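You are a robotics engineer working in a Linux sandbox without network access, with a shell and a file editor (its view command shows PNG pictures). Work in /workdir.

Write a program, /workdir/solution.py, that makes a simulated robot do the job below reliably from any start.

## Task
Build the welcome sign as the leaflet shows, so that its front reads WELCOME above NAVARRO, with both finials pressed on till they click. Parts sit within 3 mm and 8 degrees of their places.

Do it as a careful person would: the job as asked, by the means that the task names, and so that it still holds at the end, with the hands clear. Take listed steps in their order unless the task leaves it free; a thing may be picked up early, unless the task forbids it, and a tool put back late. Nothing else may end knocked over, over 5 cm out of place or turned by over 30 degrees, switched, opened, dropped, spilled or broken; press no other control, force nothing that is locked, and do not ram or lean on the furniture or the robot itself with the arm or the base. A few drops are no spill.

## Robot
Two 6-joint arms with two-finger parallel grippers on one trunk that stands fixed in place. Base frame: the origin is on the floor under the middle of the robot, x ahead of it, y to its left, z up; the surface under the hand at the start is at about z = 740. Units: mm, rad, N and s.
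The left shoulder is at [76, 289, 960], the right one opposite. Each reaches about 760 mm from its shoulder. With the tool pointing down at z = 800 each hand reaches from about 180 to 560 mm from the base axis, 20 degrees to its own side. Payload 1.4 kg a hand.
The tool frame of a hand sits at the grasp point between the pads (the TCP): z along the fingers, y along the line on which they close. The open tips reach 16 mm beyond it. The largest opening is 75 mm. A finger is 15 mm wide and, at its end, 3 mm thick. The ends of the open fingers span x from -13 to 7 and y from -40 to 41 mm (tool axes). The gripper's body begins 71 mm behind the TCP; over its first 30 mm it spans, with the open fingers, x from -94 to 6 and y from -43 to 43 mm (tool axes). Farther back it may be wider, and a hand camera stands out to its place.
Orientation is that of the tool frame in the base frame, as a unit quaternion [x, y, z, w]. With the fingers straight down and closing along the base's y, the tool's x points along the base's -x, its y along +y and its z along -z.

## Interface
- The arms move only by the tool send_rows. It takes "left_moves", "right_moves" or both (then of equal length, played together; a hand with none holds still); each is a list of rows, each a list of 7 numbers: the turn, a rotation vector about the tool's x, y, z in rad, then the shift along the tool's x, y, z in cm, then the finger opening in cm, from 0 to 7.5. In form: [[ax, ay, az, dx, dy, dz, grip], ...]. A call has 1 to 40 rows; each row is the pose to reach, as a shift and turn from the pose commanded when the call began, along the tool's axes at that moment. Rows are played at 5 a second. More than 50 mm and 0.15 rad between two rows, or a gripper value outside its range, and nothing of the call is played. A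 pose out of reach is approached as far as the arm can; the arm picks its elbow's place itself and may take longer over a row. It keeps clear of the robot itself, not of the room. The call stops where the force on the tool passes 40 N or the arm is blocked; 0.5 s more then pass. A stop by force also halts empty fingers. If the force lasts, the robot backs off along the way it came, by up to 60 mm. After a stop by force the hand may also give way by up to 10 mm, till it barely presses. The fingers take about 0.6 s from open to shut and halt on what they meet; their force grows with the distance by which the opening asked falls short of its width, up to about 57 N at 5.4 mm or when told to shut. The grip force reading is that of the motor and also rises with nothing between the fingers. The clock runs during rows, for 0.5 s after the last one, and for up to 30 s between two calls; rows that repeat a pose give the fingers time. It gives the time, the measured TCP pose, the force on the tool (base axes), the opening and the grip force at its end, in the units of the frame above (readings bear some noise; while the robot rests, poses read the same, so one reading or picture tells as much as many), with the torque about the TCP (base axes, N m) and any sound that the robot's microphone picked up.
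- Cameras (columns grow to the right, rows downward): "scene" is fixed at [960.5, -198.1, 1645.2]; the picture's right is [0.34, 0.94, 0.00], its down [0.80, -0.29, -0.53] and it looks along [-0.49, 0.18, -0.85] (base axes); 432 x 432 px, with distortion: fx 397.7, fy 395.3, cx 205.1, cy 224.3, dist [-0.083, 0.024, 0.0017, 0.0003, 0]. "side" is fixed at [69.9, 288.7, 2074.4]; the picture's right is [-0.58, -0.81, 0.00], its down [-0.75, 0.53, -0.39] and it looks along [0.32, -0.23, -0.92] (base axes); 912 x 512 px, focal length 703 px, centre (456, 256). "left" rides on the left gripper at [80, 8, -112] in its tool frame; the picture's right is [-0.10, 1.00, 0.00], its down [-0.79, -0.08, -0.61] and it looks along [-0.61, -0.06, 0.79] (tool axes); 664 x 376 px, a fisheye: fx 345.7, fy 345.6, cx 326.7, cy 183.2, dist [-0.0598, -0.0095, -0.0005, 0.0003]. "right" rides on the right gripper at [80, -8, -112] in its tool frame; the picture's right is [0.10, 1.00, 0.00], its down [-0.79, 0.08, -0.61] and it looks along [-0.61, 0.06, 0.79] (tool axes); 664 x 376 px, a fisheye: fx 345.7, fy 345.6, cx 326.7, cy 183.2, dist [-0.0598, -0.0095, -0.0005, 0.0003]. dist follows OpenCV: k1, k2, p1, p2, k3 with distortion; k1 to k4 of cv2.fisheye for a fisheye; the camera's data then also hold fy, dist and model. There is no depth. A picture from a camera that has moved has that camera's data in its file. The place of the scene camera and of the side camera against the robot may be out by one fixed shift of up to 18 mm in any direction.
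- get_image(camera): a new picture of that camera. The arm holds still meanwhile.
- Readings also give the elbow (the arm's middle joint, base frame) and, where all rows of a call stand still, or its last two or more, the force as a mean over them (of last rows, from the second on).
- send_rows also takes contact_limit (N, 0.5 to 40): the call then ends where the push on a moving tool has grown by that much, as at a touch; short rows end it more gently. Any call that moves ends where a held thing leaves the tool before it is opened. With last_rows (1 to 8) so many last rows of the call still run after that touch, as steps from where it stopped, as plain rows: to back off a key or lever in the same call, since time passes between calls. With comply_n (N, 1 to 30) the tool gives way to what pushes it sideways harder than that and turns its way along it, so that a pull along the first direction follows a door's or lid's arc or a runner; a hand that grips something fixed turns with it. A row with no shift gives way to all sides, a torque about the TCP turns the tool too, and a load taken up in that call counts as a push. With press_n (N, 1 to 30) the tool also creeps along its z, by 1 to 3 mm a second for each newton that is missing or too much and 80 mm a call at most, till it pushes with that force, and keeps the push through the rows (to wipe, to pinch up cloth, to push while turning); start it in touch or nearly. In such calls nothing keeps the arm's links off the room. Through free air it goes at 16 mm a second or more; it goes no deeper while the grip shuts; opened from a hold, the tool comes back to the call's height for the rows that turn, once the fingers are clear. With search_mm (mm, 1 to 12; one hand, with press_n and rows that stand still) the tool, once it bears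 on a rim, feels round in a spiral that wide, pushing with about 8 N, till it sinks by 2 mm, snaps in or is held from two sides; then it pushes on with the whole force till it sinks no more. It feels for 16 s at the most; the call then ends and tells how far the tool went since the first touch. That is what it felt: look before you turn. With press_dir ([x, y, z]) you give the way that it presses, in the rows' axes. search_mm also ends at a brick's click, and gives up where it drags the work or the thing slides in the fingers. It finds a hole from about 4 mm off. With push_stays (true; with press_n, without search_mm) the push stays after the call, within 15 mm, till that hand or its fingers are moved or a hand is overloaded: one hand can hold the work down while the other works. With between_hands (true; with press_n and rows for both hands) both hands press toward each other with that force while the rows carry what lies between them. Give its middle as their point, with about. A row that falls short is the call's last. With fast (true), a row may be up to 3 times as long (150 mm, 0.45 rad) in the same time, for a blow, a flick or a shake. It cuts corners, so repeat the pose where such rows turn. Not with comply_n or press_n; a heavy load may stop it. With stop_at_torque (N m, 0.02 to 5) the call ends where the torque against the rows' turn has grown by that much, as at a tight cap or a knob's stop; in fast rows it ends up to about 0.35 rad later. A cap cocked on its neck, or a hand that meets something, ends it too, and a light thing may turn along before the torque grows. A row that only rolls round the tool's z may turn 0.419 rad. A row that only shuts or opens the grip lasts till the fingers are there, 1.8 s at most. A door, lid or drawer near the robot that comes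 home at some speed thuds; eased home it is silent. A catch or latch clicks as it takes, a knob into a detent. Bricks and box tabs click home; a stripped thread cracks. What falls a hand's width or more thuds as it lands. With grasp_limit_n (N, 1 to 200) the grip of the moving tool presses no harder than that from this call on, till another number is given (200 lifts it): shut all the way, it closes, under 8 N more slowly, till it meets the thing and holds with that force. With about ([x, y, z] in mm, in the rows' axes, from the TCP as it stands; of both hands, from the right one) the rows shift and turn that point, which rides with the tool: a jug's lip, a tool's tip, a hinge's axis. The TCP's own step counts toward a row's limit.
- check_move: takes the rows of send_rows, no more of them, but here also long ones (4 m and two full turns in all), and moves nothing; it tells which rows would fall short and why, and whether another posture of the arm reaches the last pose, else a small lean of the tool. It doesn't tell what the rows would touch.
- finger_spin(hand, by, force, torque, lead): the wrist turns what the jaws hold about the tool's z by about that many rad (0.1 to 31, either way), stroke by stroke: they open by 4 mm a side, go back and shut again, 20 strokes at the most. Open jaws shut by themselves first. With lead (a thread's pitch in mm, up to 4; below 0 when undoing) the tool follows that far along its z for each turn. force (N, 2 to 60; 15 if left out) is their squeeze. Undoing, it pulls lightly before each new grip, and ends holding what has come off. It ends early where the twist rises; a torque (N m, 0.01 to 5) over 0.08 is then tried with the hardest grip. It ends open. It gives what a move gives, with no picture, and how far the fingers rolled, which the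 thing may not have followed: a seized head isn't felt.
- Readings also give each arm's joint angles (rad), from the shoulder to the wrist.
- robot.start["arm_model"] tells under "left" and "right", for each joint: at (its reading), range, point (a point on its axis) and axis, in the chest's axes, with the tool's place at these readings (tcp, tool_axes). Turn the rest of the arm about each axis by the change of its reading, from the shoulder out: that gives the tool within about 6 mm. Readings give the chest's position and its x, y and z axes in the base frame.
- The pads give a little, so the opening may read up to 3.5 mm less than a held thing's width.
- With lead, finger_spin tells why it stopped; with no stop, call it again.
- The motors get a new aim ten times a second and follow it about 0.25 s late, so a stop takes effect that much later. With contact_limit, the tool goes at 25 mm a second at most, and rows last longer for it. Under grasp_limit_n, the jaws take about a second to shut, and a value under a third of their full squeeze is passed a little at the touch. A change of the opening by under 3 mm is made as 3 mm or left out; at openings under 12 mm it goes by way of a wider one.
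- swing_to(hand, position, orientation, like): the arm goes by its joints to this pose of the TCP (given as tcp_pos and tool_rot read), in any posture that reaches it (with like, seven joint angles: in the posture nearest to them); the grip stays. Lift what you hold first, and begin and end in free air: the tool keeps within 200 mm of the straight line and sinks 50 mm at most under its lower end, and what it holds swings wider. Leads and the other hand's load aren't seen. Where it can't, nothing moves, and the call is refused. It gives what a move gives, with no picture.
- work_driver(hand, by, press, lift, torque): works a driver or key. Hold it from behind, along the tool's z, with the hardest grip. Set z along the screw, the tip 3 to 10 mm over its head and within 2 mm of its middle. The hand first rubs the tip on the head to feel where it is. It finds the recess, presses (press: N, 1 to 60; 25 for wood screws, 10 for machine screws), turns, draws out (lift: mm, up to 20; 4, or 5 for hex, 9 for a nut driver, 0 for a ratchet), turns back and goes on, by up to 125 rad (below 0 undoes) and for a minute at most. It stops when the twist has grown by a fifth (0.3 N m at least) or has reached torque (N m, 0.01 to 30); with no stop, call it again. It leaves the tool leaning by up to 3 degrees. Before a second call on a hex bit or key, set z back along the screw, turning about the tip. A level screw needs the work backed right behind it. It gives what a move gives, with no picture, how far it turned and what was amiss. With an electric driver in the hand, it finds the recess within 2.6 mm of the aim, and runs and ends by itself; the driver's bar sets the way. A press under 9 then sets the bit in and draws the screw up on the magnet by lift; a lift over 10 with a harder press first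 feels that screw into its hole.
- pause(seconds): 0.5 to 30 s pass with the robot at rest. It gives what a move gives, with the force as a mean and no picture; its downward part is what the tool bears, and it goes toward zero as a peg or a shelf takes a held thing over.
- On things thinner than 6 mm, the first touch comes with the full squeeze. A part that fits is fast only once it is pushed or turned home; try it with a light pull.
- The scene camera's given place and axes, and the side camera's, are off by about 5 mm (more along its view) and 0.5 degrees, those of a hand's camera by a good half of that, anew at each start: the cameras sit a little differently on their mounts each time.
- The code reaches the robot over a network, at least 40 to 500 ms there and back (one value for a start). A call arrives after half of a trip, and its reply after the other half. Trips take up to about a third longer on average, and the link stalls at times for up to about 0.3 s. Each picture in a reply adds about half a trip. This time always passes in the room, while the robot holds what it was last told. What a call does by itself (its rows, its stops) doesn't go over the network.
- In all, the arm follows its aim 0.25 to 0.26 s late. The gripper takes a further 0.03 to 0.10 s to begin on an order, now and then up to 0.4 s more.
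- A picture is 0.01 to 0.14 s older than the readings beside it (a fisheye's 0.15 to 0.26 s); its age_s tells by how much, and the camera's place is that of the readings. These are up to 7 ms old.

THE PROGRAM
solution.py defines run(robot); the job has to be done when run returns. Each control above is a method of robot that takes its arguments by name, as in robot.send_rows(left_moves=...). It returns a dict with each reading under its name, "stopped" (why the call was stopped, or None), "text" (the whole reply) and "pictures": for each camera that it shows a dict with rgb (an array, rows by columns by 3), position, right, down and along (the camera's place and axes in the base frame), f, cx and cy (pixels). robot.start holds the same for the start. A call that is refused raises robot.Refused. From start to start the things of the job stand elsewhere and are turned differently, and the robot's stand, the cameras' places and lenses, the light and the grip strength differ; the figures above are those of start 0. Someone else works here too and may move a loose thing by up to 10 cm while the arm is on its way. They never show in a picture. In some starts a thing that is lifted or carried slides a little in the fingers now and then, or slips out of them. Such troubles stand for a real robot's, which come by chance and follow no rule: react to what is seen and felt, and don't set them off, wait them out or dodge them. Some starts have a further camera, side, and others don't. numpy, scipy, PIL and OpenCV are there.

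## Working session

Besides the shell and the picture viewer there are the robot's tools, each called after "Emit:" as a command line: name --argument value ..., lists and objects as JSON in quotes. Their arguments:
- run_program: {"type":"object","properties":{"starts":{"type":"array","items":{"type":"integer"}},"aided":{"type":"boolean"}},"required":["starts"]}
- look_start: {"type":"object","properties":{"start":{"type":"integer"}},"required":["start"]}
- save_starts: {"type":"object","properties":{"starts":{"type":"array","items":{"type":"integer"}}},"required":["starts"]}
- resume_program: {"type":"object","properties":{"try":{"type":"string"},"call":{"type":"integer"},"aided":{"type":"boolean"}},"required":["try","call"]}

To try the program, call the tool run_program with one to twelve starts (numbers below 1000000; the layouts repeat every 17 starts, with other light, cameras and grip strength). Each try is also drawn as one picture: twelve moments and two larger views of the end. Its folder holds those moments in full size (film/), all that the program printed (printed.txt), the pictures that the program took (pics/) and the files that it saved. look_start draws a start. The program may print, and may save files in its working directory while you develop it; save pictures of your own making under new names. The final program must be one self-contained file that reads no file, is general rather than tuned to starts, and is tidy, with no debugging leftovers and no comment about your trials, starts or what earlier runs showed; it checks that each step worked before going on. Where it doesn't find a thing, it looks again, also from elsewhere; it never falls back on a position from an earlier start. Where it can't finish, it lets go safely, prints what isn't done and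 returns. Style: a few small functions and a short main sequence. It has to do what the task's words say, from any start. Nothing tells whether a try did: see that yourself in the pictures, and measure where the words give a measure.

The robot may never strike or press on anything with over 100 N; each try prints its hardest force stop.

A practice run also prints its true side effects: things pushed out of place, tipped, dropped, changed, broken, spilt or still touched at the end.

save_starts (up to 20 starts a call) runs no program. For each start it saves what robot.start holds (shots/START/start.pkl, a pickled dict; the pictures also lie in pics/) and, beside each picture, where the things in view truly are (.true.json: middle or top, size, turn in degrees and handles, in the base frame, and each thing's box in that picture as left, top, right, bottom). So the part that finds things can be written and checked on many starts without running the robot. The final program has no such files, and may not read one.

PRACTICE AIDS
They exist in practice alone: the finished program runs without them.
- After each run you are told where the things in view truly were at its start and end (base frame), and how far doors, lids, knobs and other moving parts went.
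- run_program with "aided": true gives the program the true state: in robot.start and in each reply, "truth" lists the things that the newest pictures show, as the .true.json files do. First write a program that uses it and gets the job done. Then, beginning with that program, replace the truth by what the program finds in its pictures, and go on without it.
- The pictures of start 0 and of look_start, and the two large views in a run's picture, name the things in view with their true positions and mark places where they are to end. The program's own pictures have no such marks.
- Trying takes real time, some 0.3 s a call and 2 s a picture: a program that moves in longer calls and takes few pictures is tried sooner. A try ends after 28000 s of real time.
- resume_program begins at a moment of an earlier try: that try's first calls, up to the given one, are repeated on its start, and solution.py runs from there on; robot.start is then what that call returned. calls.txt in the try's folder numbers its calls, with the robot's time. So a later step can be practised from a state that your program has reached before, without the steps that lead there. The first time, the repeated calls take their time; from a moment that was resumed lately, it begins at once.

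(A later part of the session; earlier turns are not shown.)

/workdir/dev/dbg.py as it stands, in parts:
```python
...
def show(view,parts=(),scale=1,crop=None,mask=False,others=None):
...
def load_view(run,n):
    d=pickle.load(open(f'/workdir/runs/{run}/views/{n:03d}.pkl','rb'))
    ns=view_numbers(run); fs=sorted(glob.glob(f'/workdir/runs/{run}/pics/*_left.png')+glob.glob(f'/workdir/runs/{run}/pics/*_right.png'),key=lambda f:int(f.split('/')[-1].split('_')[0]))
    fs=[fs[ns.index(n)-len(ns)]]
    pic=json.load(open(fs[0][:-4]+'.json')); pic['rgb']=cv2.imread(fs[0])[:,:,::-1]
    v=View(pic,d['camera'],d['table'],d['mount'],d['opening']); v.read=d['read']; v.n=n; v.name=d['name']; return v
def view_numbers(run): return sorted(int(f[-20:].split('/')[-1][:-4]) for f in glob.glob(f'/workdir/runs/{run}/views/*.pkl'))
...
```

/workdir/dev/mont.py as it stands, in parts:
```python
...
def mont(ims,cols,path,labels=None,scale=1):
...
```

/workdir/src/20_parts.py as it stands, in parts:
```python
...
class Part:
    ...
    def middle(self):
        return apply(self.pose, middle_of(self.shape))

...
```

Emit:
run_program --starts '[39,40,41,42,43,44,45,46]'

```text
start 39: the program ran to its end; ended at 1650 s after 806 calls; force stops 0; side effects: none; picture: runs/035_start39/film.png
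truly, at the start (base frame, mm): sign base middle [559.0, 114.0, 753.0], turned -92.0 degrees; sign post middle [758.0, 407.0, 808.0], turned -61.0 degrees; sign post middle [792.0, 346.0, 808.0], turned -61.0 degrees; letter rail middle [418.0, 37.0, 751.0], turned -74.0 degrees; letter block middle [529.0, -286.0, 763.0], turned -56.0 degrees; letter block middle [611.0, 392.0, 763.0], turned -78.0 degrees; letter block middle [531.0, -341.0, 763.0], turned -105.0 degrees; letter block middle [469.0, 286.0, 763.0], turned -94.0 degrees; letter block middle [532.0, -153.0, 763.0], turned -78.0 degrees; letter block middle [663.0, 295.0, 763.0], turned -75.0 degrees; letter block middle [443.0, -182.0, 763.0], turned -103.0 degrees; letter block middle [452.0, 422.0, 763.0], turned -90.0 degrees; letter block middle [450.0, -237.0, 763.0], turned -76.0 degrees; letter block middle [480.0, 476.0, 763.0], turned -81.0 degrees; letter block middle [444.0, 363.0, 763.0], turned -85.0 degrees; letter block middle [654.0, -155.0, 763.0], turned -126.0 degrees
truly, at the end (base frame, mm): sign base middle [416.0, 50.0, 753.0], turned -107.0 degrees; sign post middle [493.0, 183.0, 808.0], turned -107.0 degrees; sign post middle [405.0, -104.0, 808.0], turned -107.0 degrees; letter rail middle [411.0, 53.0, 777.0], turned -105.0 degrees; letter block middle [529.0, -286.0, 763.0], turned -56.0 degrees; letter block middle [613.0, 393.0, 763.0], turned -82.0 degrees; letter block middle [531.0, -341.0, 763.0], turned -105.0 degrees; letter block middle [469.0, 286.0, 763.0], turned -94.0 degrees; letter block middle [351.0, -50.0, 777.0], turned -107.0 degrees; letter block middle [663.0, 295.0, 763.0], turned -75.0 degrees; letter block middle [443.0, -182.0, 763.0],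 turned -103.0 degrees; letter block middle [416.0, 168.0, 777.0], turned -107.0 degrees; letter block middle [384.0, 59.0, 777.0], turned -107.0 degrees; letter block middle [395.0, 96.0, 777.0], turned -107.0 degrees; letter block middle [406.0, 132.0, 777.0], turned -107.0 degrees; letter block middle [373.0, 23.0, 777.0], turned -107.0 degrees
[187 355s] TROUBLE dev drop
[315 656s] TROUBLE dev drop
[322 673s] TROUBLE stopped in row 11 (right hand): the arm was blocked; the commanded pose is now the measured one
[454 997s] TROUBLE dev drop
[797 1626s] stray [451.72  36.67 895.31]
The sign is not done: could not find every rail. Still to be put in: rail, finial, finial, letter W, letter E, letter L, letter C, letter O, letter M,

start 40: the program ran to its end; ended at 1282 s after 602 calls; force stops 0; side effects: none; picture: runs/035_start40/film.png
truly, at the start (base frame, mm): sign base middle [534.0, 100.0, 753.0], turned -80.0 degrees; sign post middle [706.0, 401.0, 808.0], turned -65.0 degrees; sign post middle [735.0, 338.0, 808.0], turned -65.0 degrees; letter rail middle [369.0, 12.0, 751.0], turned -95.0 degrees; letter block middle [606.0, -282.0, 763.0], turned -58.0 degrees; letter block middle [598.0, 350.0, 763.0], turned -59.0 degrees; letter block middle [476.0, -289.0, 763.0], turned -82.0 degrees; letter block middle [301.0, 385.0, 763.0], turned -101.0 degrees; letter block middle [482.0, -133.0, 763.0], turned -80.0 degrees; letter block middle [539.0, 326.0, 763.0], turned -53.0 degrees; letter block middle [565.0, -184.0, 763.0], turned -102.0 degrees; letter block middle [601.0, 458.0, 763.0], turned -124.0 degrees; letter block middle [432.0, -264.0, 763.0], turned -96.0 degrees; letter block middle [444.0, 486.0, 763.0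], turned -63.0 degrees; letter block middle [510.0, 385.0, 763.0], turned -105.0 degrees; letter block middle [566.0, -116.0, 763.0], turned -120.0 degrees
truly, at the end (base frame, mm): sign base middle [407.0, 92.0, 753.0], turned -104.0 degrees; sign post middle [404.0, -62.0, 808.0], turned 167.0 degrees; sign post middle [475.0, 229.0, 808.0], turned -104.0 degrees; letter rail middle [306.0, 0.0, 751.0], turned -101.0 degrees; letter block middle [606.0, -282.0, 763.0], turned -58.0 degrees; letter block middle [374.0, 100.0, 777.0], turned -104.0 degrees; letter block middle [476.0, -289.0, 763.0], turned -82.0 degrees; letter block middle [301.0, 385.0, 763.0], turned -101.0 degrees; letter block middle [347.0, -11.0, 777.0], turned -104.0 degrees; letter block middle [573.0, 348.0, 748.0], turned -33.0 degrees; letter block middle [565.0, -184.0, 763.0], turned -102.0 degrees; letter block middle [401.0, 211.0, 777.0], turned -104.0 degrees; letter block middle [392.0, 173.0, 777.0], turned -104.0 degrees; letter block middle [383.0, 136.0, 777.0], turned -104.0 degrees; letter block middle [521.0, 291.0, 748.0], turned 63.0 degrees; letter block middle [356.0, 26.0, 777.0], turned -104.0 degrees
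[409 877s] TROUBLE dev drop
[522 1147s] TROUBLE no hand can bring the rail to its place
[539 1174s] TROUBLE no hand can bring the rail to its place
[550 1196s] TROUBLE no hand can bring the rail to its place
[560 1211s] TROUBLE no hand can bring the rail to its place
[570 1226s] TROUBLE no hand can bring the rail to its place
[580 1242s] TROUBLE no hand can bring the rail to its place
[590 1258s] TROUBLE no hand can bring the rail to its place
[600 1273s] TROUBLE no hand can bring the rail to its place
The sign is not done: no hand can bring the rail to its place. Still to be put in: rail, finial, finial, letter W, letter E, letter L, letter C, lette

start 41: the program ran to its end; ended at 1231 s after 637 calls; force stops 0; side effects: none; picture: runs/035_start41/film.png
truly, at the start (base frame, mm): sign base middle [555.0, 49.0, 753.0], turned -107.0 degrees; sign post middle [593.0, 404.0, 808.0], turned -94.0 degrees; sign post middle [589.0, 334.0, 808.0], turned -94.0 degrees; letter rail middle [382.0, 17.0, 751.0], turned -88.0 degrees; letter block middle [480.0, -305.0, 763.0], turned -60.0 degrees; letter block middle [486.0, 386.0, 763.0], turned -100.0 degrees; letter block middle [454.0, -386.0, 763.0], turned -94.0 degrees; letter block middle [381.0, 317.0, 763.0], turned -67.0 degrees; letter block middle [558.0, -180.0, 763.0], turned -92.0 degrees; letter block middle [483.0, 267.0, 763.0], turned -97.0 degrees; letter block middle [402.0, -239.0, 763.0], turned -92.0 degrees; letter block middle [482.0, 476.0, 763.0], turned -93.0 degrees; letter block middle [562.0, -304.0, 763.0], turned -76.0 degrees; letter block middle [435.0, 385.0, 763.0], turned -122.0 degrees; letter block middle [520.0, 291.0, 763.0], turned -94.0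 degrees; letter block middle [468.0, -209.0, 763.0], turned -102.0 degrees
truly, at the end (base frame, mm): sign base middle [443.0, 12.0, 753.0], turned -88.0 degrees; sign post middle [482.0, -136.0, 808.0], turned -178.0 degrees; sign post middle [655.0, 275.0, 752.0], turned 68.0 degrees; letter rail middle [336.0, -4.0, 751.0], turned -90.0 degrees; letter block middle [480.0, -305.0, 763.0], turned -60.0 degrees; letter block middle [486.0, 386.0, 763.0], turned -100.0 degrees; letter block middle [454.0, -386.0, 763.0], turned -94.0 degrees; letter block middle [381.0, 317.0, 763.0], turned -67.0 degrees; letter block middle [412.0, -103.0, 777.0], turned -88.0 degrees; letter block middle [483.0, 267.0, 763.0], turned -97.0 degrees; letter block middle [402.0, -239.0, 763.0], turned -92.0 degrees; letter block middle [405.0, 125.0, 777.0], turned -90.0 degrees; letter block middle [409.0, 11.0, 777.0], turned -90.0 degrees; letter block middle [408.0, 49.0, 777.0], turned -88.0 degrees; letter block middle [406.0, 87.0, 777.0], turned -90.0 degrees; letter block middle [411.0, -65.0, 777.0], turned -89.0 degrees
[507 1018s] TROUBLE no hand can bring the post to its place
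[523 1044s] TROUBLE no hand can bring the post to its place
[539 1069s] TROUBLE no hand can bring the post to its place
[555 1095s] TROUBLE no hand can bring the post to its place
[571 1120s] TROUBLE no hand can bring the post to its place
[587 1146s] TROUBLE no hand can bring the post to its place
[603 1171s] TROUBLE no hand can bring the post to its place
[619 1197s] TROUBLE no hand can bring the post to its place
[635 1223s] TROUBLE no hand can bring the post to its place
The sign is not done: no hand can bring the post to its place. Still to be put in: post, rail, finial, finial, letter W, letter E, letter L, letter C,

start 42: the program ran to its end; ended at 968 s after 545 calls; force stops 0; side effects: none; picture: runs/035_start42/film.png
truly, at the start (base frame, mm): sign base middle [602.0, 49.0, 753.0], turned -80.0 degrees; sign post middle [642.0, 396.0, 808.0], turned -94.0 degrees; sign post middle [638.0, 326.0, 808.0], turned -94.0 degrees; letter rail middle [446.0, 10.0, 751.0], turned -100.0 degrees; letter block middle [571.0, -325.0, 763.0], turned -126.0 degrees; letter block middle [548.0, 403.0, 763.0], turned -79.0 degrees; letter block middle [406.0, -228.0, 763.0], turned -62.0 degrees; letter block middle [489.0, 360.0, 763.0], turned -107.0 degrees; letter block middle [553.0, -198.0, 763.0], turned -122.0 degrees; letter block middle [532.0, 266.0, 763.0], turned -79.0 degrees; letter block middle [485.0, -226.0, 763.0], turned -126.0 degrees; letter block middle [438.0, 464.0, 763.0], turned -59.0 degrees; letter block middle [476.0, -301.0, 763.0], turned -78.0 degrees; letter block middle [434.0, 331.0, 763.0], turned -64.0 degrees; letter block middle [552.0, 342.0, 763.0], turned -92.0 degrees; letter block middle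 [615.0, -184.0, 763.0], turned -80.0 degrees
truly, at the end (base frame, mm): sign base middle [453.0, 10.0, 753.0], turned -89.0 degrees; sign post middle [642.0, 396.0, 808.0], turned -94.0 degrees; sign post middle [638.0, 326.0, 808.0], turned -94.0 degrees; letter rail middle [344.0, 10.0, 751.0], turned -90.0 degrees; letter block middle [571.0, -325.0, 763.0], turned -126.0 degrees; letter block middle [548.0, 403.0, 763.0], turned -79.0 degrees; letter block middle [406.0, -228.0, 763.0], turned -62.0 degrees; letter block middle [489.0, 360.0, 763.0], turned -107.0 degrees; letter block middle [553.0, -198.0, 763.0], turned -122.0 degrees; letter block middle [532.0, 266.0, 763.0], turned -79.0 degrees; letter block middle [485.0, -226.0, 763.0], turned -126.0 degrees; letter block middle [416.0, 123.0, 777.0], turned -90.0 degrees; letter block middle [419.0, 9.0, 777.0], turned -89.0 degrees; letter block middle [418.0, 47.0, 777.0], turned -89.0 degrees; letter block middle [417.0, 85.0, 777.0], turned -90.0 degrees; letter block middle [420.0, -30.0, 777.0], turned -89.0 degrees
[415 760s] TROUBLE no hand can bring the letter R to its place
[431 785s] TROUBLE no hand can bring the letter R to its place
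[447 809s] TROUBLE no hand can bring the letter R to its place
[463 834s] TROUBLE no hand can bring the letter R to its place
[479 859s] TROUBLE no hand can bring the letter R to its place
[495 884s] TROUBLE no hand can bring the letter R to its place
[511 909s] TROUBLE no hand can bring the letter R to its place
[527 934s] TROUBLE no hand can bring the letter R to its place
[543 959s] TROUBLE no hand can bring the letter R to its place
The sign is not done: no hand can bring the letter R to its place. Still to be put in: letter R, letter O, post, post, rail, finial, finial, letter W,

start 43: the program ran to its end; ended at 1920 s after 835 calls; force stops 0; side effects: none; picture: runs/035_start43/film.png
truly, at the start (base frame, mm): sign base middle [567.0, 38.0, 753.0], turned -74.0 degrees; sign post middle [617.0, 367.0, 808.0], turned -97.0 degrees; sign post middle [608.0, 298.0, 808.0], turned -97.0 degrees; letter rail middle [367.0, 99.0, 751.0], turned -85.0 degrees; letter block middle [499.0, -323.0, 763.0], turned -124.0 degrees; letter block middle [477.0, 429.0, 763.0], turned -103.0 degrees; letter block middle [375.0, -282.0, 763.0], turned -105.0 degrees; letter block middle [358.0, 351.0, 763.0], turned -123.0 degrees; letter block middle [482.0, -203.0, 763.0], turned -111.0 degrees; letter block middle [495.0, 253.0, 763.0], turned -100.0 degrees; letter block middle [561.0, -199.0, 763.0], turned -112.0 degrees; letter block middle [541.0, 422.0, 763.0], turned -106.0 degrees; letter block middle [436.0, -329.0, 763.0], turned -112.0 degrees; letter block middle [419.0, 444.0, 763.0], turned -105.0 degrees; letter block middle [447.0, 371.0, 763.0], turned -121.0 degrees; letter block middle [410.0, -212.0, 763.0], turned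 -101.0 degrees
truly, at the end (base frame, mm): sign base middle [477.0, 5.0, 753.0], turned -89.0 degrees; sign post middle [514.0, -144.0, 808.0], turned -178.0 degrees; sign post middle [507.0, 156.0, 808.0], turned 1.0 degrees; letter rail middle [510.0, 6.0, 843.0], turned -89.0 degrees; letter block middle [507.0, 120.0, 865.0], turned -89.0 degrees; letter block middle [509.0, 82.0, 865.0], turned -89.0 degrees; letter block middle [509.0, 44.0, 865.0], turned -89.0 degrees; letter block middle [511.0, 7.0, 865.0], turned -89.0 degrees; letter block middle [445.0, -110.0, 777.0], turned -89.0 degrees; letter block middle [513.0, -69.0, 865.0], turned -89.0 degrees; letter block middle [513.0, -107.0, 865.0], turned -89.0 degrees; letter block middle [440.0, 118.0, 777.0], turned -90.0 degrees; letter block middle [443.0, 5.0, 777.0], turned -89.0 degrees; letter block middle [442.0, 43.0, 777.0], turned -89.0 degrees; letter block middle [441.0, 80.0, 777.0], turned -90.0 degrees; letter block middle [444.0, -34.0, 777.0], turned -90.0 degrees
[110 176s] TROUBLE dev drop
[238 476s] TROUBLE dev drop
[378 786s] TROUBLE dev drop
[493 1073s] TROUBLE dev drop
[792 1812s] TROUBLE dev drop
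[833 1908s]    reads letter E E 0.49
The sign is built.

start 44: the program ran to its end; ended at 1494 s after 722 calls; force stops 0; side effects: none; picture: runs/035_start44/film.png
truly, at the start (base frame, mm): sign base middle [525.0, 108.0, 753.0], turned -99.0 degrees; sign post middle [614.0, 427.0, 808.0], turned -97.0 degrees; sign post middle [606.0, 357.0, 808.0], turned -97.0 degrees; letter rail middle [391.0, -3.0, 751.0], turned -92.0 degrees; letter block middle [569.0, -246.0, 763.0], turned -56.0 degrees; letter block middle [473.0, 453.0, 763.0], turned -88.0 degrees; letter block middle [469.0, -316.0, 763.0], turned -118.0 degrees; letter block middle [355.0, 366.0, 763.0], turned -116.0 degrees; letter block middle [618.0, -111.0, 763.0], turned -115.0 degrees; letter block middle [404.0, 262.0, 763.0], turned -123.0 degrees; letter block middle [553.0, -146.0, 763.0], turned -68.0 degrees; letter block middle [525.0, 509.0, 763.0], turned -108.0 degrees; letter block middle [492.0, -118.0, 763.0], turned -78.0 degrees; letter block middle [324.0, 435.0, 763.0], turned -62.0 degrees; letter block middle [522.0, 325.0, 763.0], turned -77.0 degrees; letter block middle [524.0, -249.0, 763.0], turned -110.0 degrees
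truly, at the end (base frame, mm): sign base middle [447.0, 21.0, 753.0], turned -95.0 degrees; sign post middle [468.0, -131.0, 808.0], turned 83.0 degrees; sign post middle [494.0, 168.0, 808.0], turned -95.0 degrees; letter rail middle [481.0, 18.0, 843.0], turned -95.0 degrees; letter block middle [569.0, -246.0, 763.0], turned -56.0 degrees; letter block middle [473.0, 453.0, 763.0], turned -88.0 degrees; letter block middle [469.0, -316.0, 763.0], turned -118.0 degrees; letter block middle [355.0, 366.0, 763.0], turned -116.0 degrees; letter block middle [403.0, -90.0, 777.0], turned -93.0 degrees; letter block middle [404.0, 262.0, 763.0], turned -123.0 degrees; letter block middle [553.0, -146.0, 763.0], turned -68.0 degrees; letter block middle [424.0, 138.0, 777.0], turned -95.0 degrees; letter block middle [413.0, 24.0, 777.0], turned -96.0 degrees; letter block middle [417.0, 62.0, 777.0], turned -95.0 degrees; letter block middle [420.0, 100.0, 777.0], turned -95.0 degrees; letter block middle [407.0, -51.0, 777.0], turned -95.0 degrees
[412 869s] TROUBLE the left arm fell short of its goal
[413 870s] TROUBLE the left arm fell short of its goal
[414 872s] TROUBLE the left arm fell short of its goal
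[417 888s] TROUBLE the left arm fell short of its goal
[420 902s] TROUBLE the left arm fell short of its goal
[423 916s] TROUBLE the left arm fell short of its goal
[426 930s] TROUBLE the left arm fell short of its goal
[532 1210s] TROUBLE dev drop
[714 1478s] stray [ 418.64 -133.29  935.24]
The sign is not done: could not find every finial. Still to be put in: finial, finial, letter W, letter E, letter L, letter C, letter O, letter M, let

start 45: the program ran to its end; ended at 1312 s after 603 calls; force stops 0; side effects: none; picture: runs/035_start45/film.png
truly, at the start (base frame, mm): sign base middle [474.0, -74.0, 753.0], turned -89.0 degrees; sign post middle [690.0, 257.0, 808.0], turned -101.0 degrees; sign post middle [676.0, 188.0, 808.0], turned -101.0 degrees; letter rail middle [331.0, -89.0, 751.0], turned -100.0 degrees; letter block middle [527.0, -355.0, 763.0], turned -67.0 degrees; letter block middle [347.0, 294.0, 763.0], turned -63.0 degrees; letter block middle [389.0, -457.0, 763.0], turned -109.0 degrees; letter block middle [396.0, 262.0, 763.0], turned -113.0 degrees; letter block middle [581.0, -193.0, 763.0], turned -110.0 degrees; letter block middle [571.0, 160.0, 763.0], turned -93.0 degrees; letter block middle [294.0, -297.0, 763.0], turned -68.0 degrees; letter block middle [475.0, 355.0, 763.0], turned -79.0 degrees; letter block middle [416.0, -403.0, 763.0], turned -119.0 degrees; letter block middle [353.0, 235.0, 763.0], turned -98.0 degrees; letter block middle [396.0, 133.0, 763.0], turned -117.0 degrees; letter block middle [430.0, -337.0, 763.0], turned -56.0 degrees
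truly, at the end (base frame, mm): sign base middle [470.0, -75.0, 753.0], turned -90.0 degrees; sign post middle [503.0, 75.0, 808.0], turned -180.0 degrees; sign post middle [504.0, -225.0, 808.0], turned -90.0 degrees; letter rail middle [504.0, -76.0, 843.0], turned -90.0 degrees; letter block middle [527.0, -355.0, 763.0], turned -67.0 degrees; letter block middle [347.0, 294.0, 763.0], turned -63.0 degrees; letter block middle [389.0, -457.0, 763.0], turned -109.0 degrees; letter block middle [396.0, 262.0, 763.0], turned -113.0 degrees; letter block middle [436.0, -190.0, 777.0], turned -90.0 degrees; letter block middle [571.0, 160.0, 763.0], turned -93.0 degrees; letter block middle [294.0, -297.0, 763.0], turned -68.0 degrees; letter block middle [436.0, 39.0, 777.0], turned -92.0 degrees; letter block middle [436.0, -75.0, 777.0], turned -90.0 degrees; letter block middle [436.0, -37.0, 777.0], turned -91.0 degrees; letter block middle [436.0, 1.0, 777.0], turned -92.0 degrees; letter block middle [436.0, -113.0, 777.0], turned -90.0 degrees
[171 359s] TROUBLE dev drop
[283 637s] TROUBLE dev drop
[373 866s] TROUBLE the rail is not where it was
[429 1007s] TROUBLE dev drop
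[594 1287s] stray [498.5   77.49 907.65]
The sign is not done: could not find every finial. Still to be put in: finial, finial, letter W, letter E, letter L, letter C, letter O, letter M, let

start 46: the program ran to its end; ended at 1982 s after 860 calls; force stops 0; side effects: none; picture: runs/035_start46/film.png
truly, at the start (base frame, mm): sign base middle [573.0, -14.0, 753.0], turned -74.0 degrees; sign post middle [623.0, 353.0, 808.0], turned -104.0 degrees; sign post middle [606.0, 285.0, 808.0], turned -104.0 degrees; letter rail middle [378.0, -53.0, 751.0], turned -101.0 degrees; letter block middle [644.0, -240.0, 763.0], turned -82.0 degrees; letter block middle [477.0, 372.0, 763.0], turned -81.0 degrees; letter block middle [563.0, -446.0, 763.0], turned -94.0 degrees; letter block middle [578.0, 205.0, 763.0], turned -72.0 degrees; letter block middle [496.0, -230.0, 763.0], turned -91.0 degrees; letter block middle [528.0, 199.0, 763.0], turned -89.0 degrees; letter block middle [443.0, -259.0, 763.0], turned -112.0 degrees; letter block middle [429.0, 326.0, 763.0], turned -90.0 degrees; letter block middle [431.0, -381.0, 763.0], turned -55.0 degrees; letter block middle [355.0, 336.0, 763.0], turned -69.0 degrees; letter block middle [419.0, 193.0, 763.0], turned -110.0 degrees; letter block middle [393.0, -262.0, 763.0], turned -124.0 degrees
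truly, at the end (base frame, mm): sign base middle [442.0, -28.0, 753.0], turned -90.0 degrees; sign post middle [476.0, 122.0, 808.0], turned -180.0 degrees; sign post middle [477.0, -178.0, 808.0], turned -180.0 degrees; letter rail middle [477.0, -27.0, 843.0], turned -90.0 degrees; letter block middle [476.0, 87.0, 865.0], turned -90.0 degrees; letter block middle [476.0, 49.0, 865.0], turned -90.0 degrees; letter block middle [476.0, 11.0, 865.0], turned -90.0 degrees; letter block middle [476.0, -27.0, 865.0], turned -90.0 degrees; letter block middle [476.0, -65.0, 865.0], turned -90.0 degrees; letter block middle [477.0, -103.0, 865.0], turned -90.0 degrees; letter block middle [477.0, -142.0, 865.0], turned -90.0 degrees; letter block middle [408.0, 86.0, 777.0], turned -91.0 degrees; letter block middle [408.0, -28.0, 777.0], turned -91.0 degrees; letter block middle [409.0, 10.0, 777.0], turned -90.0 degrees; letter block middle [408.0, 48.0, 777.0], turned -91.0 degrees; letter block middle [408.0, -104.0, 777.0], turned -89.0 degrees
[121 211s] TROUBLE dev drop
[162 303s] TROUBLE the letter N is not where it was
[212 420s] TROUBLE the letter N is the other way round
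[388 819s] TROUBLE dev drop
[431 905s] TROUBLE the letter O has slid in the fingers
[503 1093s] TROUBLE dev drop
[610 1357s] TROUBLE dev drop
[858 1969s]    reads letter O O 0.57
The sign is built.
```

```bash
cd /workdir; for s in 39 40; do echo "== $s"; grep -n "DEV DROP\|TROUBLE\|take base\|stopped=\|sight base \[ *-\?[0-9][0-9]\.\|sight base \[.* -\?[0-9][0-9]\.[0-9]* " runs/035_start$s/log.txt | cut -c1-170 | head -24; done
```

```text
== 39
56:[96 145s] take base left [561.6 111.4 766. ]/-92.0/0.0 lean 30.00 final True
146:[186 354s] DEV DROP letter R [577.2 321.1 841.8]/-64.7/4.1
147:[187 355s] TROUBLE dev drop
255:[314 654s] DEV DROP post [ 545.8 -109.9  792.6]/-85.6/1.1
256:[315 656s] TROUBLE dev drop
261:[322] send_rows stopped=stopped in row 11 (right hand): the arm was blocked; the commanded pose is now the measured one {}
262:[322 673s] TROUBLE stopped in row 11 (right hand): the arm was blocked; the commanded pose is now the measured one
271:[337 709s]    sight base [ -1.93 -33.16   0.44  -0.08  -0.27 -12.25] 0.82 495
369:[453 996s] DEV DROP rail [451.5  36.5 907.5]/-107.3/0.6
370:[454 997s] TROUBLE dev drop
== 40
57:[96 144s] take base left [532.6 105.8 766. ]/-79.9/0.0 lean 30.00 final True
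89:[134] send_rows stopped=None {'heard': 'thud'}
90:[134 236s] DEV DROP letter A [421.9 158.3 973.9]/-87.9/11.9
91:[135 238s] TROUBLE dev drop
145:[195 377s] TROUBLE the fingers closed to 0 mm on the letter A
151:[202 396s] TROUBLE the letter A has to be taken another way
159:[210 417s] TROUBLE the fingers closed to 0 mm on the letter A
167:[219 441s] TROUBLE the fingers closed to 0 mm on the letter A
175:[228 464s] TROUBLE the fingers closed to 0 mm on the letter A
183:[237 487s] TROUBLE the fingers closed to 0 mm on the letter A
192:[247 513s] TROUBLE the fingers closed to 0 mm on the letter A
200:[256 535s] TROUBLE the fingers closed to 0 mm on the letter A
208:[265 557s] TROUBLE the fingers closed to 0 mm on the letter A
217:[275 584s] TROUBLE the fingers closed to 0 mm on the letter A
225:[283 606s] TROUBLE the letter A is not where it was
338:[408 876s] DEV DROP post [547.2 -70.  798.3]/-89.5/3.5
339:[409 877s] TROUBLE dev drop
348:[424 913s]    sight base [-14.28 -40.74   0.83  -0.35  -0.08 -15.82] 0.91 322
431:[522 1147s] TROUBLE no hand can bring the rail to its place
440:[539 1174s] TROUBLE no hand can bring the rail to its place
447:[550 1196s] TROUBLE no hand can bring the rail to its place
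454:[560 1211s] TROUBLE no hand can bring the rail to its place
461:[570 1226s] TROUBLE no hand can bring the rail to its place
468:[580 1242s] TROUBLE no hand can bring the rail to its place
```

```bash
cd /workdir/dev; sed -n 253,272p ../runs/035_start39/log.txt | cut -c1-150; echo; sed -n 336,349p ../runs/035_start40/log.txt | cut -c1-150; python3 - <<'E'
from harness import *
ims=[show(load_view('035_start39',n)) for n in [n for n in view_numbers('035_start39') if n>315][:3]]+[show(load_view('035_start40',n)) for n in [n for n in view_numbers('035_start40') if n>409][:3]]
mont(ims,3,'/workdir/tmp/a.png',list(range(6)),.75)
E
```

```text
[311 652s]    gripped 23.00 [ 1.54 -0.81  0.51  0.01  0.19 -0.06]
[313 653s]    sight post [ 0.16 -0.5   0.81 -0.44 -0.26 -0.01] 0.85 78
[314 654s] DEV DROP post [ 545.8 -109.9  792.6]/-85.6/1.1
[315 656s] TROUBLE dev drop
[318 659s]    sight post [-0.04  3.05  3.06  0.55 -0.03 -0.03] 0.23 57
[319 663s]    settled [-25.69   0.42 -41.29] [-0.01  0.08 -0.14 -0.01 -0.08 -0.  ]
[320 666s]    settled [-34.86   2.14 -37.12] [0.14 2.31 0.93 1.27 1.58 0.63]
[321 669s]    settled [-33.63   1.64 -36.02] [0.59 2.5  2.34 2.5  2.5  0.93]
[322] send_rows stopped=stopped in row 11 (right hand): the arm was blocked; the commanded pose is now the measured one {}
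[322 673s] TROUBLE stopped in row 11 (right hand): the arm was blocked; the commanded pose is now the measured one
[325 676s]    sight post [ 0.15  4.31  2.48  1.84 -0.05 -0.02] 0.11 55
[326 680s]    settled [18.93 -9.36 24.22] [1.   2.5  2.5  2.5  2.5  1.19]
[327 683s]    settled [19.88 -2.79 21.65] [0.5  1.65 0.74 2.5  0.77 0.33]
[328 686s]    settled [17.74 -0.44 12.19] [ 0.09  0.53 -0.04  1.49 -0.09  0.08]
[329 689s]    sunk 12.77
[330 692s]    sunk 8.03
[331 694s]    sunk 7.52
[334 701s] lost post [ 546.3 -117.1  740. ]/-92.6/0.0
[337 709s]    sight base [ -1.93 -33.16   0.44  -0.08  -0.27 -12.25] 0.82 495
[346 723s]    sight base [ 1.9  -3.23 -0.41 -0.48 -0.31  0.38] 0.86 590

[404 871s]    gripped 23.10 [ 0.37  0.11 -0.25 -0.13  0.22 -0.06]
[406 873s]    sight post [-0.17 -0.38  1.27 -0.55  0.16 -0.05] 0.88 73
[408 876s] DEV DROP post [547.2 -70.  798.3]/-89.5/3.5
[409 877s] TROUBLE dev drop
[412 880s]    sight post [ 0.58 11.09  5.87  4.91 -0.29  0.18] 0.20 50
[413 884s]    settled [-32.05  -2.51 -40.93] [-0.09  0.25 -0.68  0.44 -0.05 -0.03]
[414 887s]    settled [-36.    -0.32 -36.47] [0.19 2.02 0.55 2.5  1.55 0.36]
[415 890s]    settled [-36.96  -0.4  -34.52] [0.65 2.5  1.77 2.5  2.5  0.64]
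[416 893s]    sunk 29.14
[417 896s]    sunk 11.06
[418 898s]    sunk 5.10
[421 905s] lost post [531.9 -82.2 740. ]/-103.4/0.0
[424 913s]    sight base [-14.28 -40.74   0.83  -0.35  -0.08 -15.82] 0.91 322
[433 926s]    sight base [ 2.6  -0.74 -3.26 -0.15 -0.6   0.61] 0.82 623
```

View /workdir/tmp/a.png

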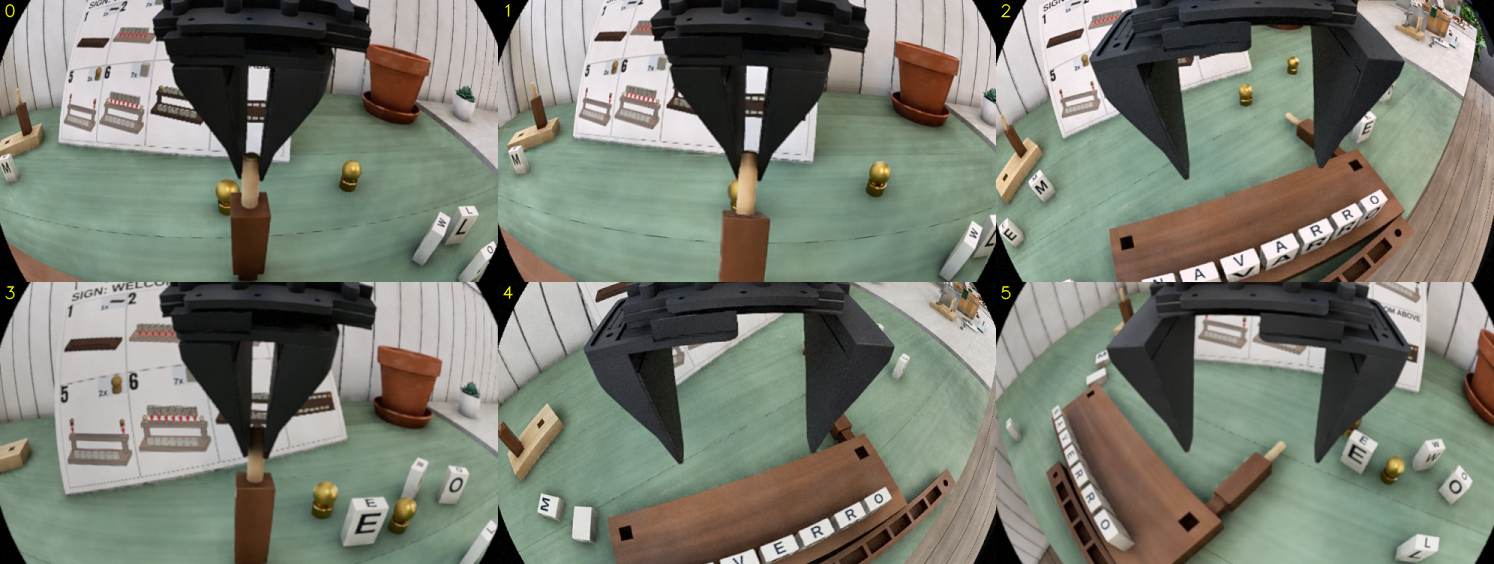

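```bash
cd /workdir/dev; sed -n '90,150p;222,250p' ../runs/035_start40/log.txt | grep -v "settled\|miss\|at grip\|sight base" | cut -c1-140
```

```text
[134 236s] DEV DROP letter A [421.9 158.3 973.9]/-87.9/11.9
[135 238s] TROUBLE dev drop
[135 238s] lost letter A [422.5 158.9 973.1]/-87.6/12.3
[147 252s] stray [544. 290. 750.]
[153 260s]    seen letter [559.1 289.5 747.3]/-134.7/89.8 0.95
[153 260s]    seen letter [543.7 335.  747.4]/-50.6/90.1 0.89
[153 260s]    seen letter [558.7 288.8 746.6]/-134.3/90.3 0.56
[153 260s]    seen letter [543.8 334.5 749. ]/-51.0/96.3 0.78
[153 260s] found letter [559.1 289.5 747.3]/-134.7/89.8 0.95
[153 260s] == advance 18
[153 260s] take letter A right [ 428.  -262.5  739.9]/-94.1/0.1 lean 35.04 final True
[158 277s]    sight letter A [-2.52  2.   -2.45  1.13 -0.02 -2.3 ] 0.93 70
[160 282s]    gripped 30.90 [ 1.67 -0.66  0.42  0.11  0.35  0.12]
[162 283s]    sight letter A [-0.02  0.06  0.08  0.37 -0.08  0.01] 0.73 48
[164 289s]    sight letter A [-0.03  0.38 -0.44 -1.69  0.07 -0.03] 0.75 48
[167 295s]    sight letter A [-0.16  0.18 -0.37 -0.84  0.13 -0.04] 0.79 48
[168 304s]    seated? [ 0.25 -0.54 -1.92 -0.19 -0.11 -0.14]
[172 309s]    sight letter A [ 0.33  0.14  0.23  1.08  0.3  -0.24] 0.98 52
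[172 309s]    sits letter A [ 0.33  0.14  0.23  1.08  0.3  -0.24]
[172 309s] == advance 17
[172 309s] take letter V left [437.9 489.1 739.9]/-64.0/0.2 lean 25.15 final True
[176 322s]    sight letter V [-0.5   3.74 -1.62  0.22  0.19  0.37] 0.91 70
[178 326s]    gripped 31.10 [ 0.1  -0.71  0.58  0.05 -0.01 -0.13]
[180 328s]    sight letter V [-0.05  0.2   0.28 -0.82  0.1  -0.1 ] 0.81 48
[183 338s]    sight letter V [-0.22  0.04 -0.13 -0.2   0.17 -0.08] 0.81 48
[185 342s]    sight letter V [-0.05  0.04 -0.05  0.04 -0.   -0.01] 0.81 48
[186 350s]    seated? [ 0.12  0.61 -1.88  0.37  0.06 -0.12]
[190 356s]    sight letter V [ 0.89 -0.04  0.03  0.67 -0.33  0.37] 0.98 52
[190 356s]    sits letter V [ 0.89 -0.04  0.03  0.67 -0.33  0.37]
[190 356s] == advance 16
[190 356s] take letter A left [559.1 289.5 747.3]/-134.7/89.8 lean 0.27 final False
[193 372s]    sight letter A [ 1.71 -0.77 -0.9   0.74  0.21 -0.15] 0.87 47
[195 377s]    gripped 0.00 [ 1.5  -1.56 12.38  0.66  0.17  0.22]
[195 377s] TROUBLE the fingers closed to 0 mm on the letter A
[199 384s] == advance 16
[199 384s] take letter A left [558.6 287.6 746.5]/-134.5/90.5 lean 22.81 final False
[202 396s]    sight letter A [-9.28  0.28  1.22 -0.99 -0.2  -0.71] 0.76 63
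[283 606s]    sight letter A [-1.08  0.59 -1.91 -0.15  1.55  0.02] 0.21 39
[283 606s] lost letter A [578.4 300.6 746.9]/-127.3/90.2
[283 606s] TROUBLE the letter A is not where it was
[294 621s] lost letter M [536.5 330.4 739.8]/-53.2/0.4
[294 621s] stray [566. 342. 750.]
[300 628s]    seen letter [607.9 357.5 739.2]/-86.3/0.5 0.85
[300 628s]    seen letter [539.4 283.2 748. ]/-118.1/89.9 0.82
[300 628s]    seen letter [589.6 369.5 748.4]/-36.0/90.9 0.84
[300 628s]    seen letter [609.8 358.3 737.3]/-87.5/0.9 0.77
[300 628s]    seen letter [589.2 371.5 745. ]/-36.1/89.9 0.81
[300 628s] found letter [607.9 357.5 739.2]/-86.3/0.5 0.85
[300 628s] found letter [589.6 369.5 748.4]/-36.0/90.9 0.84
[300 628s] == advance 16
[300 628s] take letter A left [607.9 357.5 739.2]/-86.3/0.5 lean 25.07 final True
[303 637s]    sight letter A [ 0.2  -0.48 -0.52  0.02  0.01 -1.78] 1.00 34
[305 642s]    gripped 31.10 [-0.34 -0.02  0.96 -0.17 -0.19  0.06]
[307 643s]    sight letter A [-0.12 -0.22  0.98 -1.14  0.09 -0.08] 0.97 29
[309 650s]    sight letter A [ 0.37  2.02 -0.13  2.85 -0.31 -0.14] 0.80 46
[311 654s]    sight letter A [-0.13 -0.67  0.62 -0.25  0.05 -0.05] 0.78 46
```

```bash
cd /workdir/dev; python3 - <<'E'
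from harness import *
G=list(GLYPHS)
for ck in (153,300):
    sc=pickle.load(open(f'/workdir/runs/035_start40/s{ck:04d}.pkl','rb'))[1]
    print(ck,[(b.letter,b.middle.round().astype(int).tolist(),G[b.scores.argmax()],round(b.scores.max(),2),round(b.scores[G.index(b.letter)],2)) for b in sc.all(BLOCK) if b.middle[1]>250])
ns=[n for n in view_numbers('035_start40') if n>=147]
sel=ns[1:4]+[193,202,283]+[n for n in ns if 294<n<=300]
sc=pickle.load(open(f'/workdir/runs/035_start40/s0153.pkl','rb'))[1]
mont([show(load_view('035_start40',n),[b for b in sc.all(BLOCK)] if n<200 else ()) for n in sel],3,'/workdir/tmp/a.png',sel,.75)
E
grep -n "lost\|found" ../runs/035_start40/log.txt | tail -n +21 | head -12
```

```text
153 [('C', [294, 390, 763], 'C', np.float64(0.28), np.float64(0.28)), ('V', [438, 489, 763], 'V', np.float64(0.91), np.float64(0.91)), ('R', [475, 319, 763], 'R', np.float64(0.89), np.float64(0.89)), ('E', [596, 354, 763], 'E', np.float64(1.01), np.float64(1.01)), ('M', [536, 330, 763], 'M', np.float64(0.71), np.float64(0.71)), ('A', [543, 306, 747], 'A', np.float64(0.0), np.float64(0.0))]
300 [('C', [294, 390, 763], 'C', np.float64(0.28), np.float64(0.28)), ('R', [475, 319, 763], 'R', np.float64(0.89), np.float64(0.89)), ('E', [596, 354, 763], 'E', np.float64(1.01), np.float64(1.01)), ('A', [608, 357, 762], 'E', np.float64(0.12), np.float64(-0.07)), ('M', [576, 351, 748], 'A', np.float64(0.0), np.float64(0.0))]
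92:[135 238s] lost letter A [422.5 158.9 973.1]/-87.6/12.3
100:[153 260s] found letter [559.1 289.5 747.3]/-134.7/89.8 0.95
224:[283 606s] lost letter A [578.4 300.6 746.9]/-127.3/90.2
228:[294 621s] lost letter M [536.5 330.4 739.8]/-53.2/0.4
235:[300 628s] found letter [607.9 357.5 739.2]/-86.3/0.5 0.85
236:[300 628s] found letter [589.6 369.5 748.4]/-36.0/90.9 0.84
325:[384 832s] lost post [557.1 -83.5 740. ]/-89.8/0.0
330:[399 856s] found post [558.5 -79.2 741.1]/-90.3/0.6 0.84
347:[421 905s] lost post [531.9 -82.2 740. ]/-103.4/0.0
353:[439 935s] found post [426.3 -67.3 752.4]/-101.9/90.3 0.85
430:[522 1147s] lost rail [343.4  -8.  762. ]/-87.2/0.0
437:[539 1174s] found rail [302.    0.6 763.1]/-100.4/0.1 0.96
```

View /workdir/tmp/a.png

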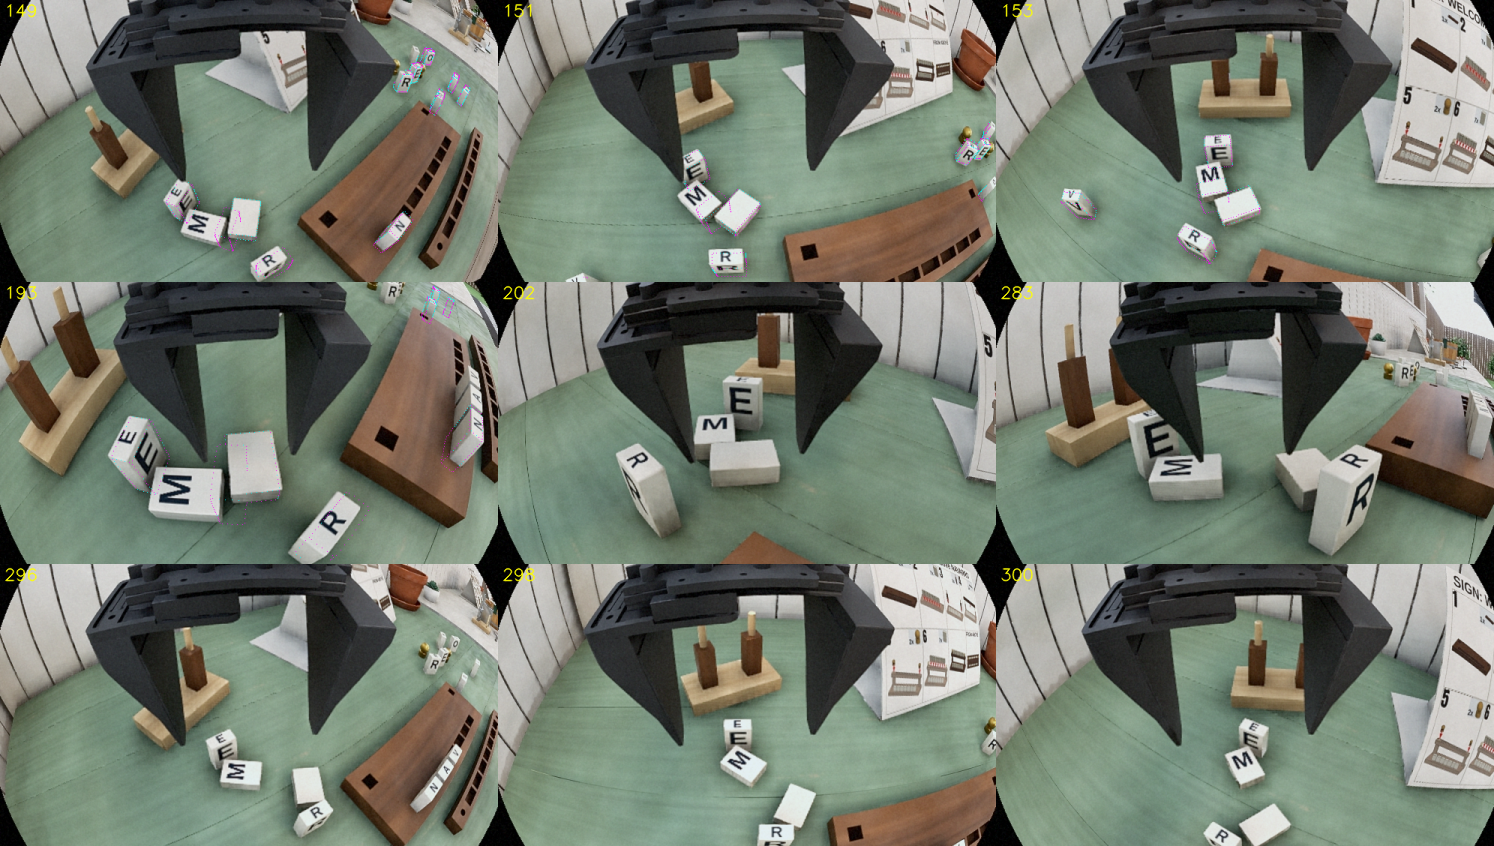

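```bash
cd /workdir/dev; for s in 44 45; do echo == $s; awk '/DEV DROP finial/{f=1} f' ../runs/035_start$s/log.txt | cut -c1-110 | head -14; done; grep -n -B3 -A6 "rail is not where" ../runs/035_start45/log.txt | cut -c1-130; grep -m3 -B3 "fell short" ../runs/035_start44/log.txt | cut -c1-230; python3 - <<'E'
import cv2,numpy as np,glob
ims=[cv2.imread(f'/workdir/runs/035_start{s}/film.png')[600:1000] for s in (44,45)]
cv2.imwrite('/workdir/tmp/a.png',np.vstack(ims))
E
```

```text
== 44
[531 1208s] DEV DROP finial [ 415.7 -133.3  911. ]/-111.3/7.3
[532 1210s] TROUBLE dev drop
[532 1210s] lost finial [ 415.6 -133.5  910.4]/-111.5/7.0
[537 1221s]    sight base [ 0.98 -1.63 -0.62 -0.26 -0.14 -0.33] 0.72 526
[546 1236s]    sight base [ 0.66 -2.69 -2.71 -0.13 -0.27  0.76] 0.78 523
[546 1236s] stray [ 620. -182.  750.]
[552 1246s] stray [ 580. -108.  750.]
[558 1256s] stray [ 418.64 -133.29  935.24]
[594 1303s]    sight base [ 1.34 -1.89 -3.17 -0.17 -0.22 -0.1 ] 0.89 480
[594 1303s] stray [ 638. -196.  750.]
[600 1314s] stray [ 418.64 -133.29  935.24]
[636 1362s]    sight base [-3.6   3.02 -0.35 -0.3   0.02 -0.37] 0.68 778
[636 1362s] stray [ 418.64 -133.29  935.24]
[672 1414s]    sight base [ 3.72 -2.9  -4.14 -0.12 -0.27  0.38] 0.84 491
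== 45
[428 1006s] DEV DROP finial [499.7  77.1 882.8]/-90.6/0.3
[429 1007s] TROUBLE dev drop
[429 1007s] lost finial [498.5  77.5 882.7]/-90.2/0.1
[434 1019s]    sight base [-1.13 -0.17 -0.02 -0.06  0.1   0.34] 0.78 561
[443 1035s]    sight base [ 1.77 -1.09 -1.23 -0.05 -0.03 -0.62] 0.69 780
[443 1035s] stray [576. -32. 750.]
[450 1051s] stray [498.5   77.49 907.65]
[486 1110s]    sight base [-0.62  0.45 -2.01  0.13  0.05  0.28] 0.84 505
[486 1110s] stray [498.5   77.49 907.65]
[522 1170s]    sight base [-0.26  0.16 -2.09  0.32  0.15  0.01] 0.90 539
[522 1170s] stray [498.5   77.49 907.65]
[558 1227s]    sight base [ 1.45  0.81 -5.58  0.02 -0.58  0.46] 0.79 471
[558 1227s] stray [498.5   77.49 907.65]
[594 1287s]    sight base [-1.64 -1.54 -2.21 -0.02  0.04 -0.47] 0.83 509
314-[372 866s]    settled [-0.26 -0.17  0.86] [ 0.03 -0.07  0.12 -0.17  0.06  0.06]
315-[373 866s]    sight rail [-68.33   2.77   1.55  -1.05  -0.01   0.77] 0.88 388
316-[373 866s] lost rail [332.9 -20.2 763.3]/-100.0/1.0
317:[373 866s] TROUBLE the rail is not where it was
318-[376 875s]    sight base [-0.51  0.04  0.13  0.16  0.11  0.56] 0.79 648
319-[384 886s]    sight base [ 0.01 -0.61  0.36  0.27  0.16 -0.12] 0.85 801
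320-[384 886s]    seen rail [331.  -19.7 762.5]/-99.7/0.1 0.86
321-[384 886s] found rail [331.  -19.7 762.5]/-99.7/0.1 0.86
322-[384 886s] == advance 10
323-[384 886s] take rail right [331.  -19.7 762.5]/-99.7/0.1 lean 25.00 final True
[410 858s] == advance 11
[410 858s] take post left [360.8  95.1 752.4]/76.0/90.1 lean 37.65 final False
[412] send_rows stopped=None {'left hand out of reach, approached as far as the arm can': "row 32 (row 32: the arm would meet the robot's body; short by 13.0 mm and 0.087 rad)"}
[412 869s] TROUBLE the left arm fell short of its goal
[413] send_rows stopped=None {'left hand out of reach, approached as far as the arm can': "row 1 (row 1: the arm would meet the robot's body; short by 3.0 mm and 0.0 rad)"}
[413 870s] TROUBLE the left arm fell short of its goal
[414] send_rows stopped=None {'left hand out of reach, approached as far as the arm can': "row 2 (row 2: the arm would meet the robot's body; short by 8.0 mm and 0.0 rad)"}
[414 872s] TROUBLE the left arm fell short of its goal
```

View /workdir/tmp/a.png

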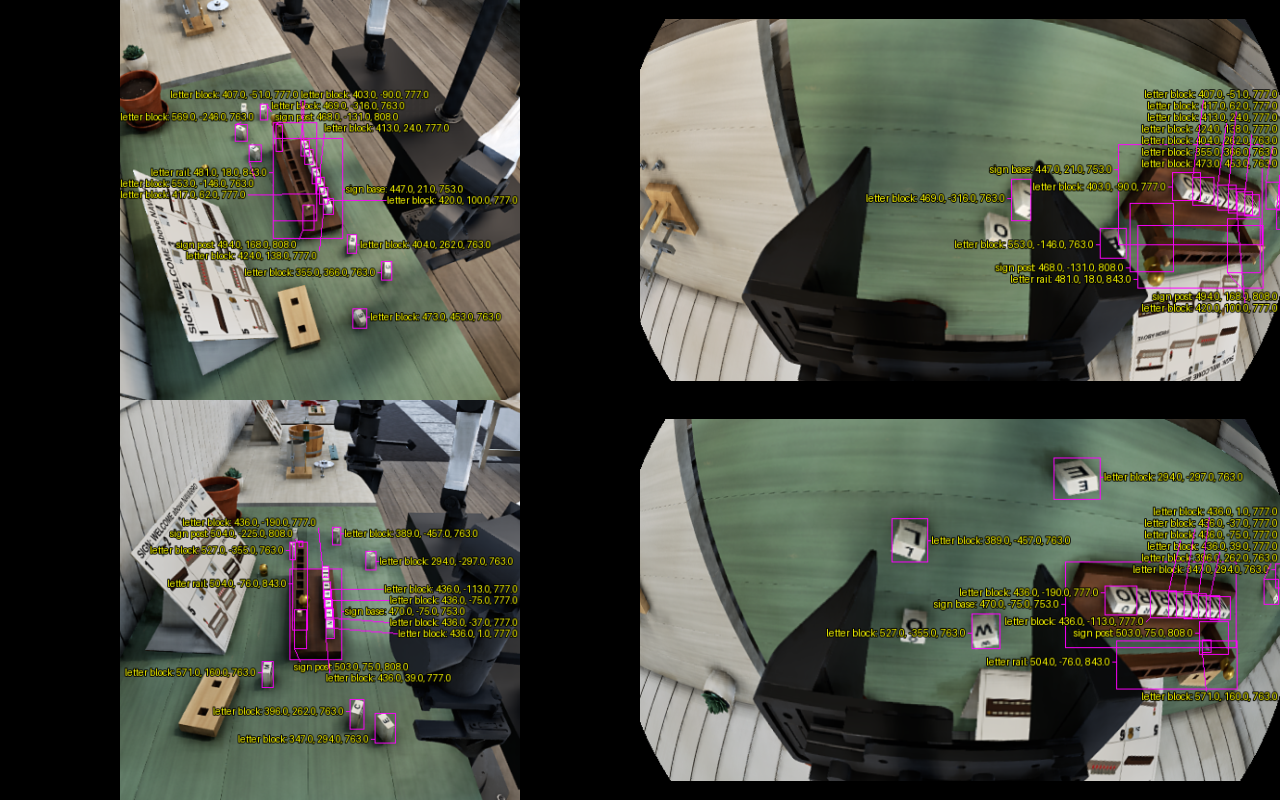

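```bash
cd /workdir/dev; python3 - <<'E'
from harness import *
a=view_numbers('035_start44'); b=view_numbers('035_start45')
print([n for n in a if 532<n<600],[n for n in b if 429<n<490])
A=[n for n in a if 532<n][:11]; B=[n for n in b if 450<n][:3]
sel=[('035_start44',n) for n in A[:1]+A[1:5:2]+A[5:11]]+[('035_start45',n) for n in B]
mont([show(load_view(*s)) for s in sel],3,'/workdir/tmp/a.png',[s[1] for s in sel],.75)
E
```

```text
[537, 540, 542, 544, 546, 548, 550, 552, 554, 556, 558, 560, 562, 564, 567, 569, 571, 573, 575, 577, 579, 582, 584, 586, 588, 590, 592, 594, 596, 598] [434, 437, 439, 441, 443, 446, 448, 450, 453, 455, 457, 459, 461, 463, 465, 467, 469, 471, 474, 476, 478, 480, 482, 484, 486, 489]
```

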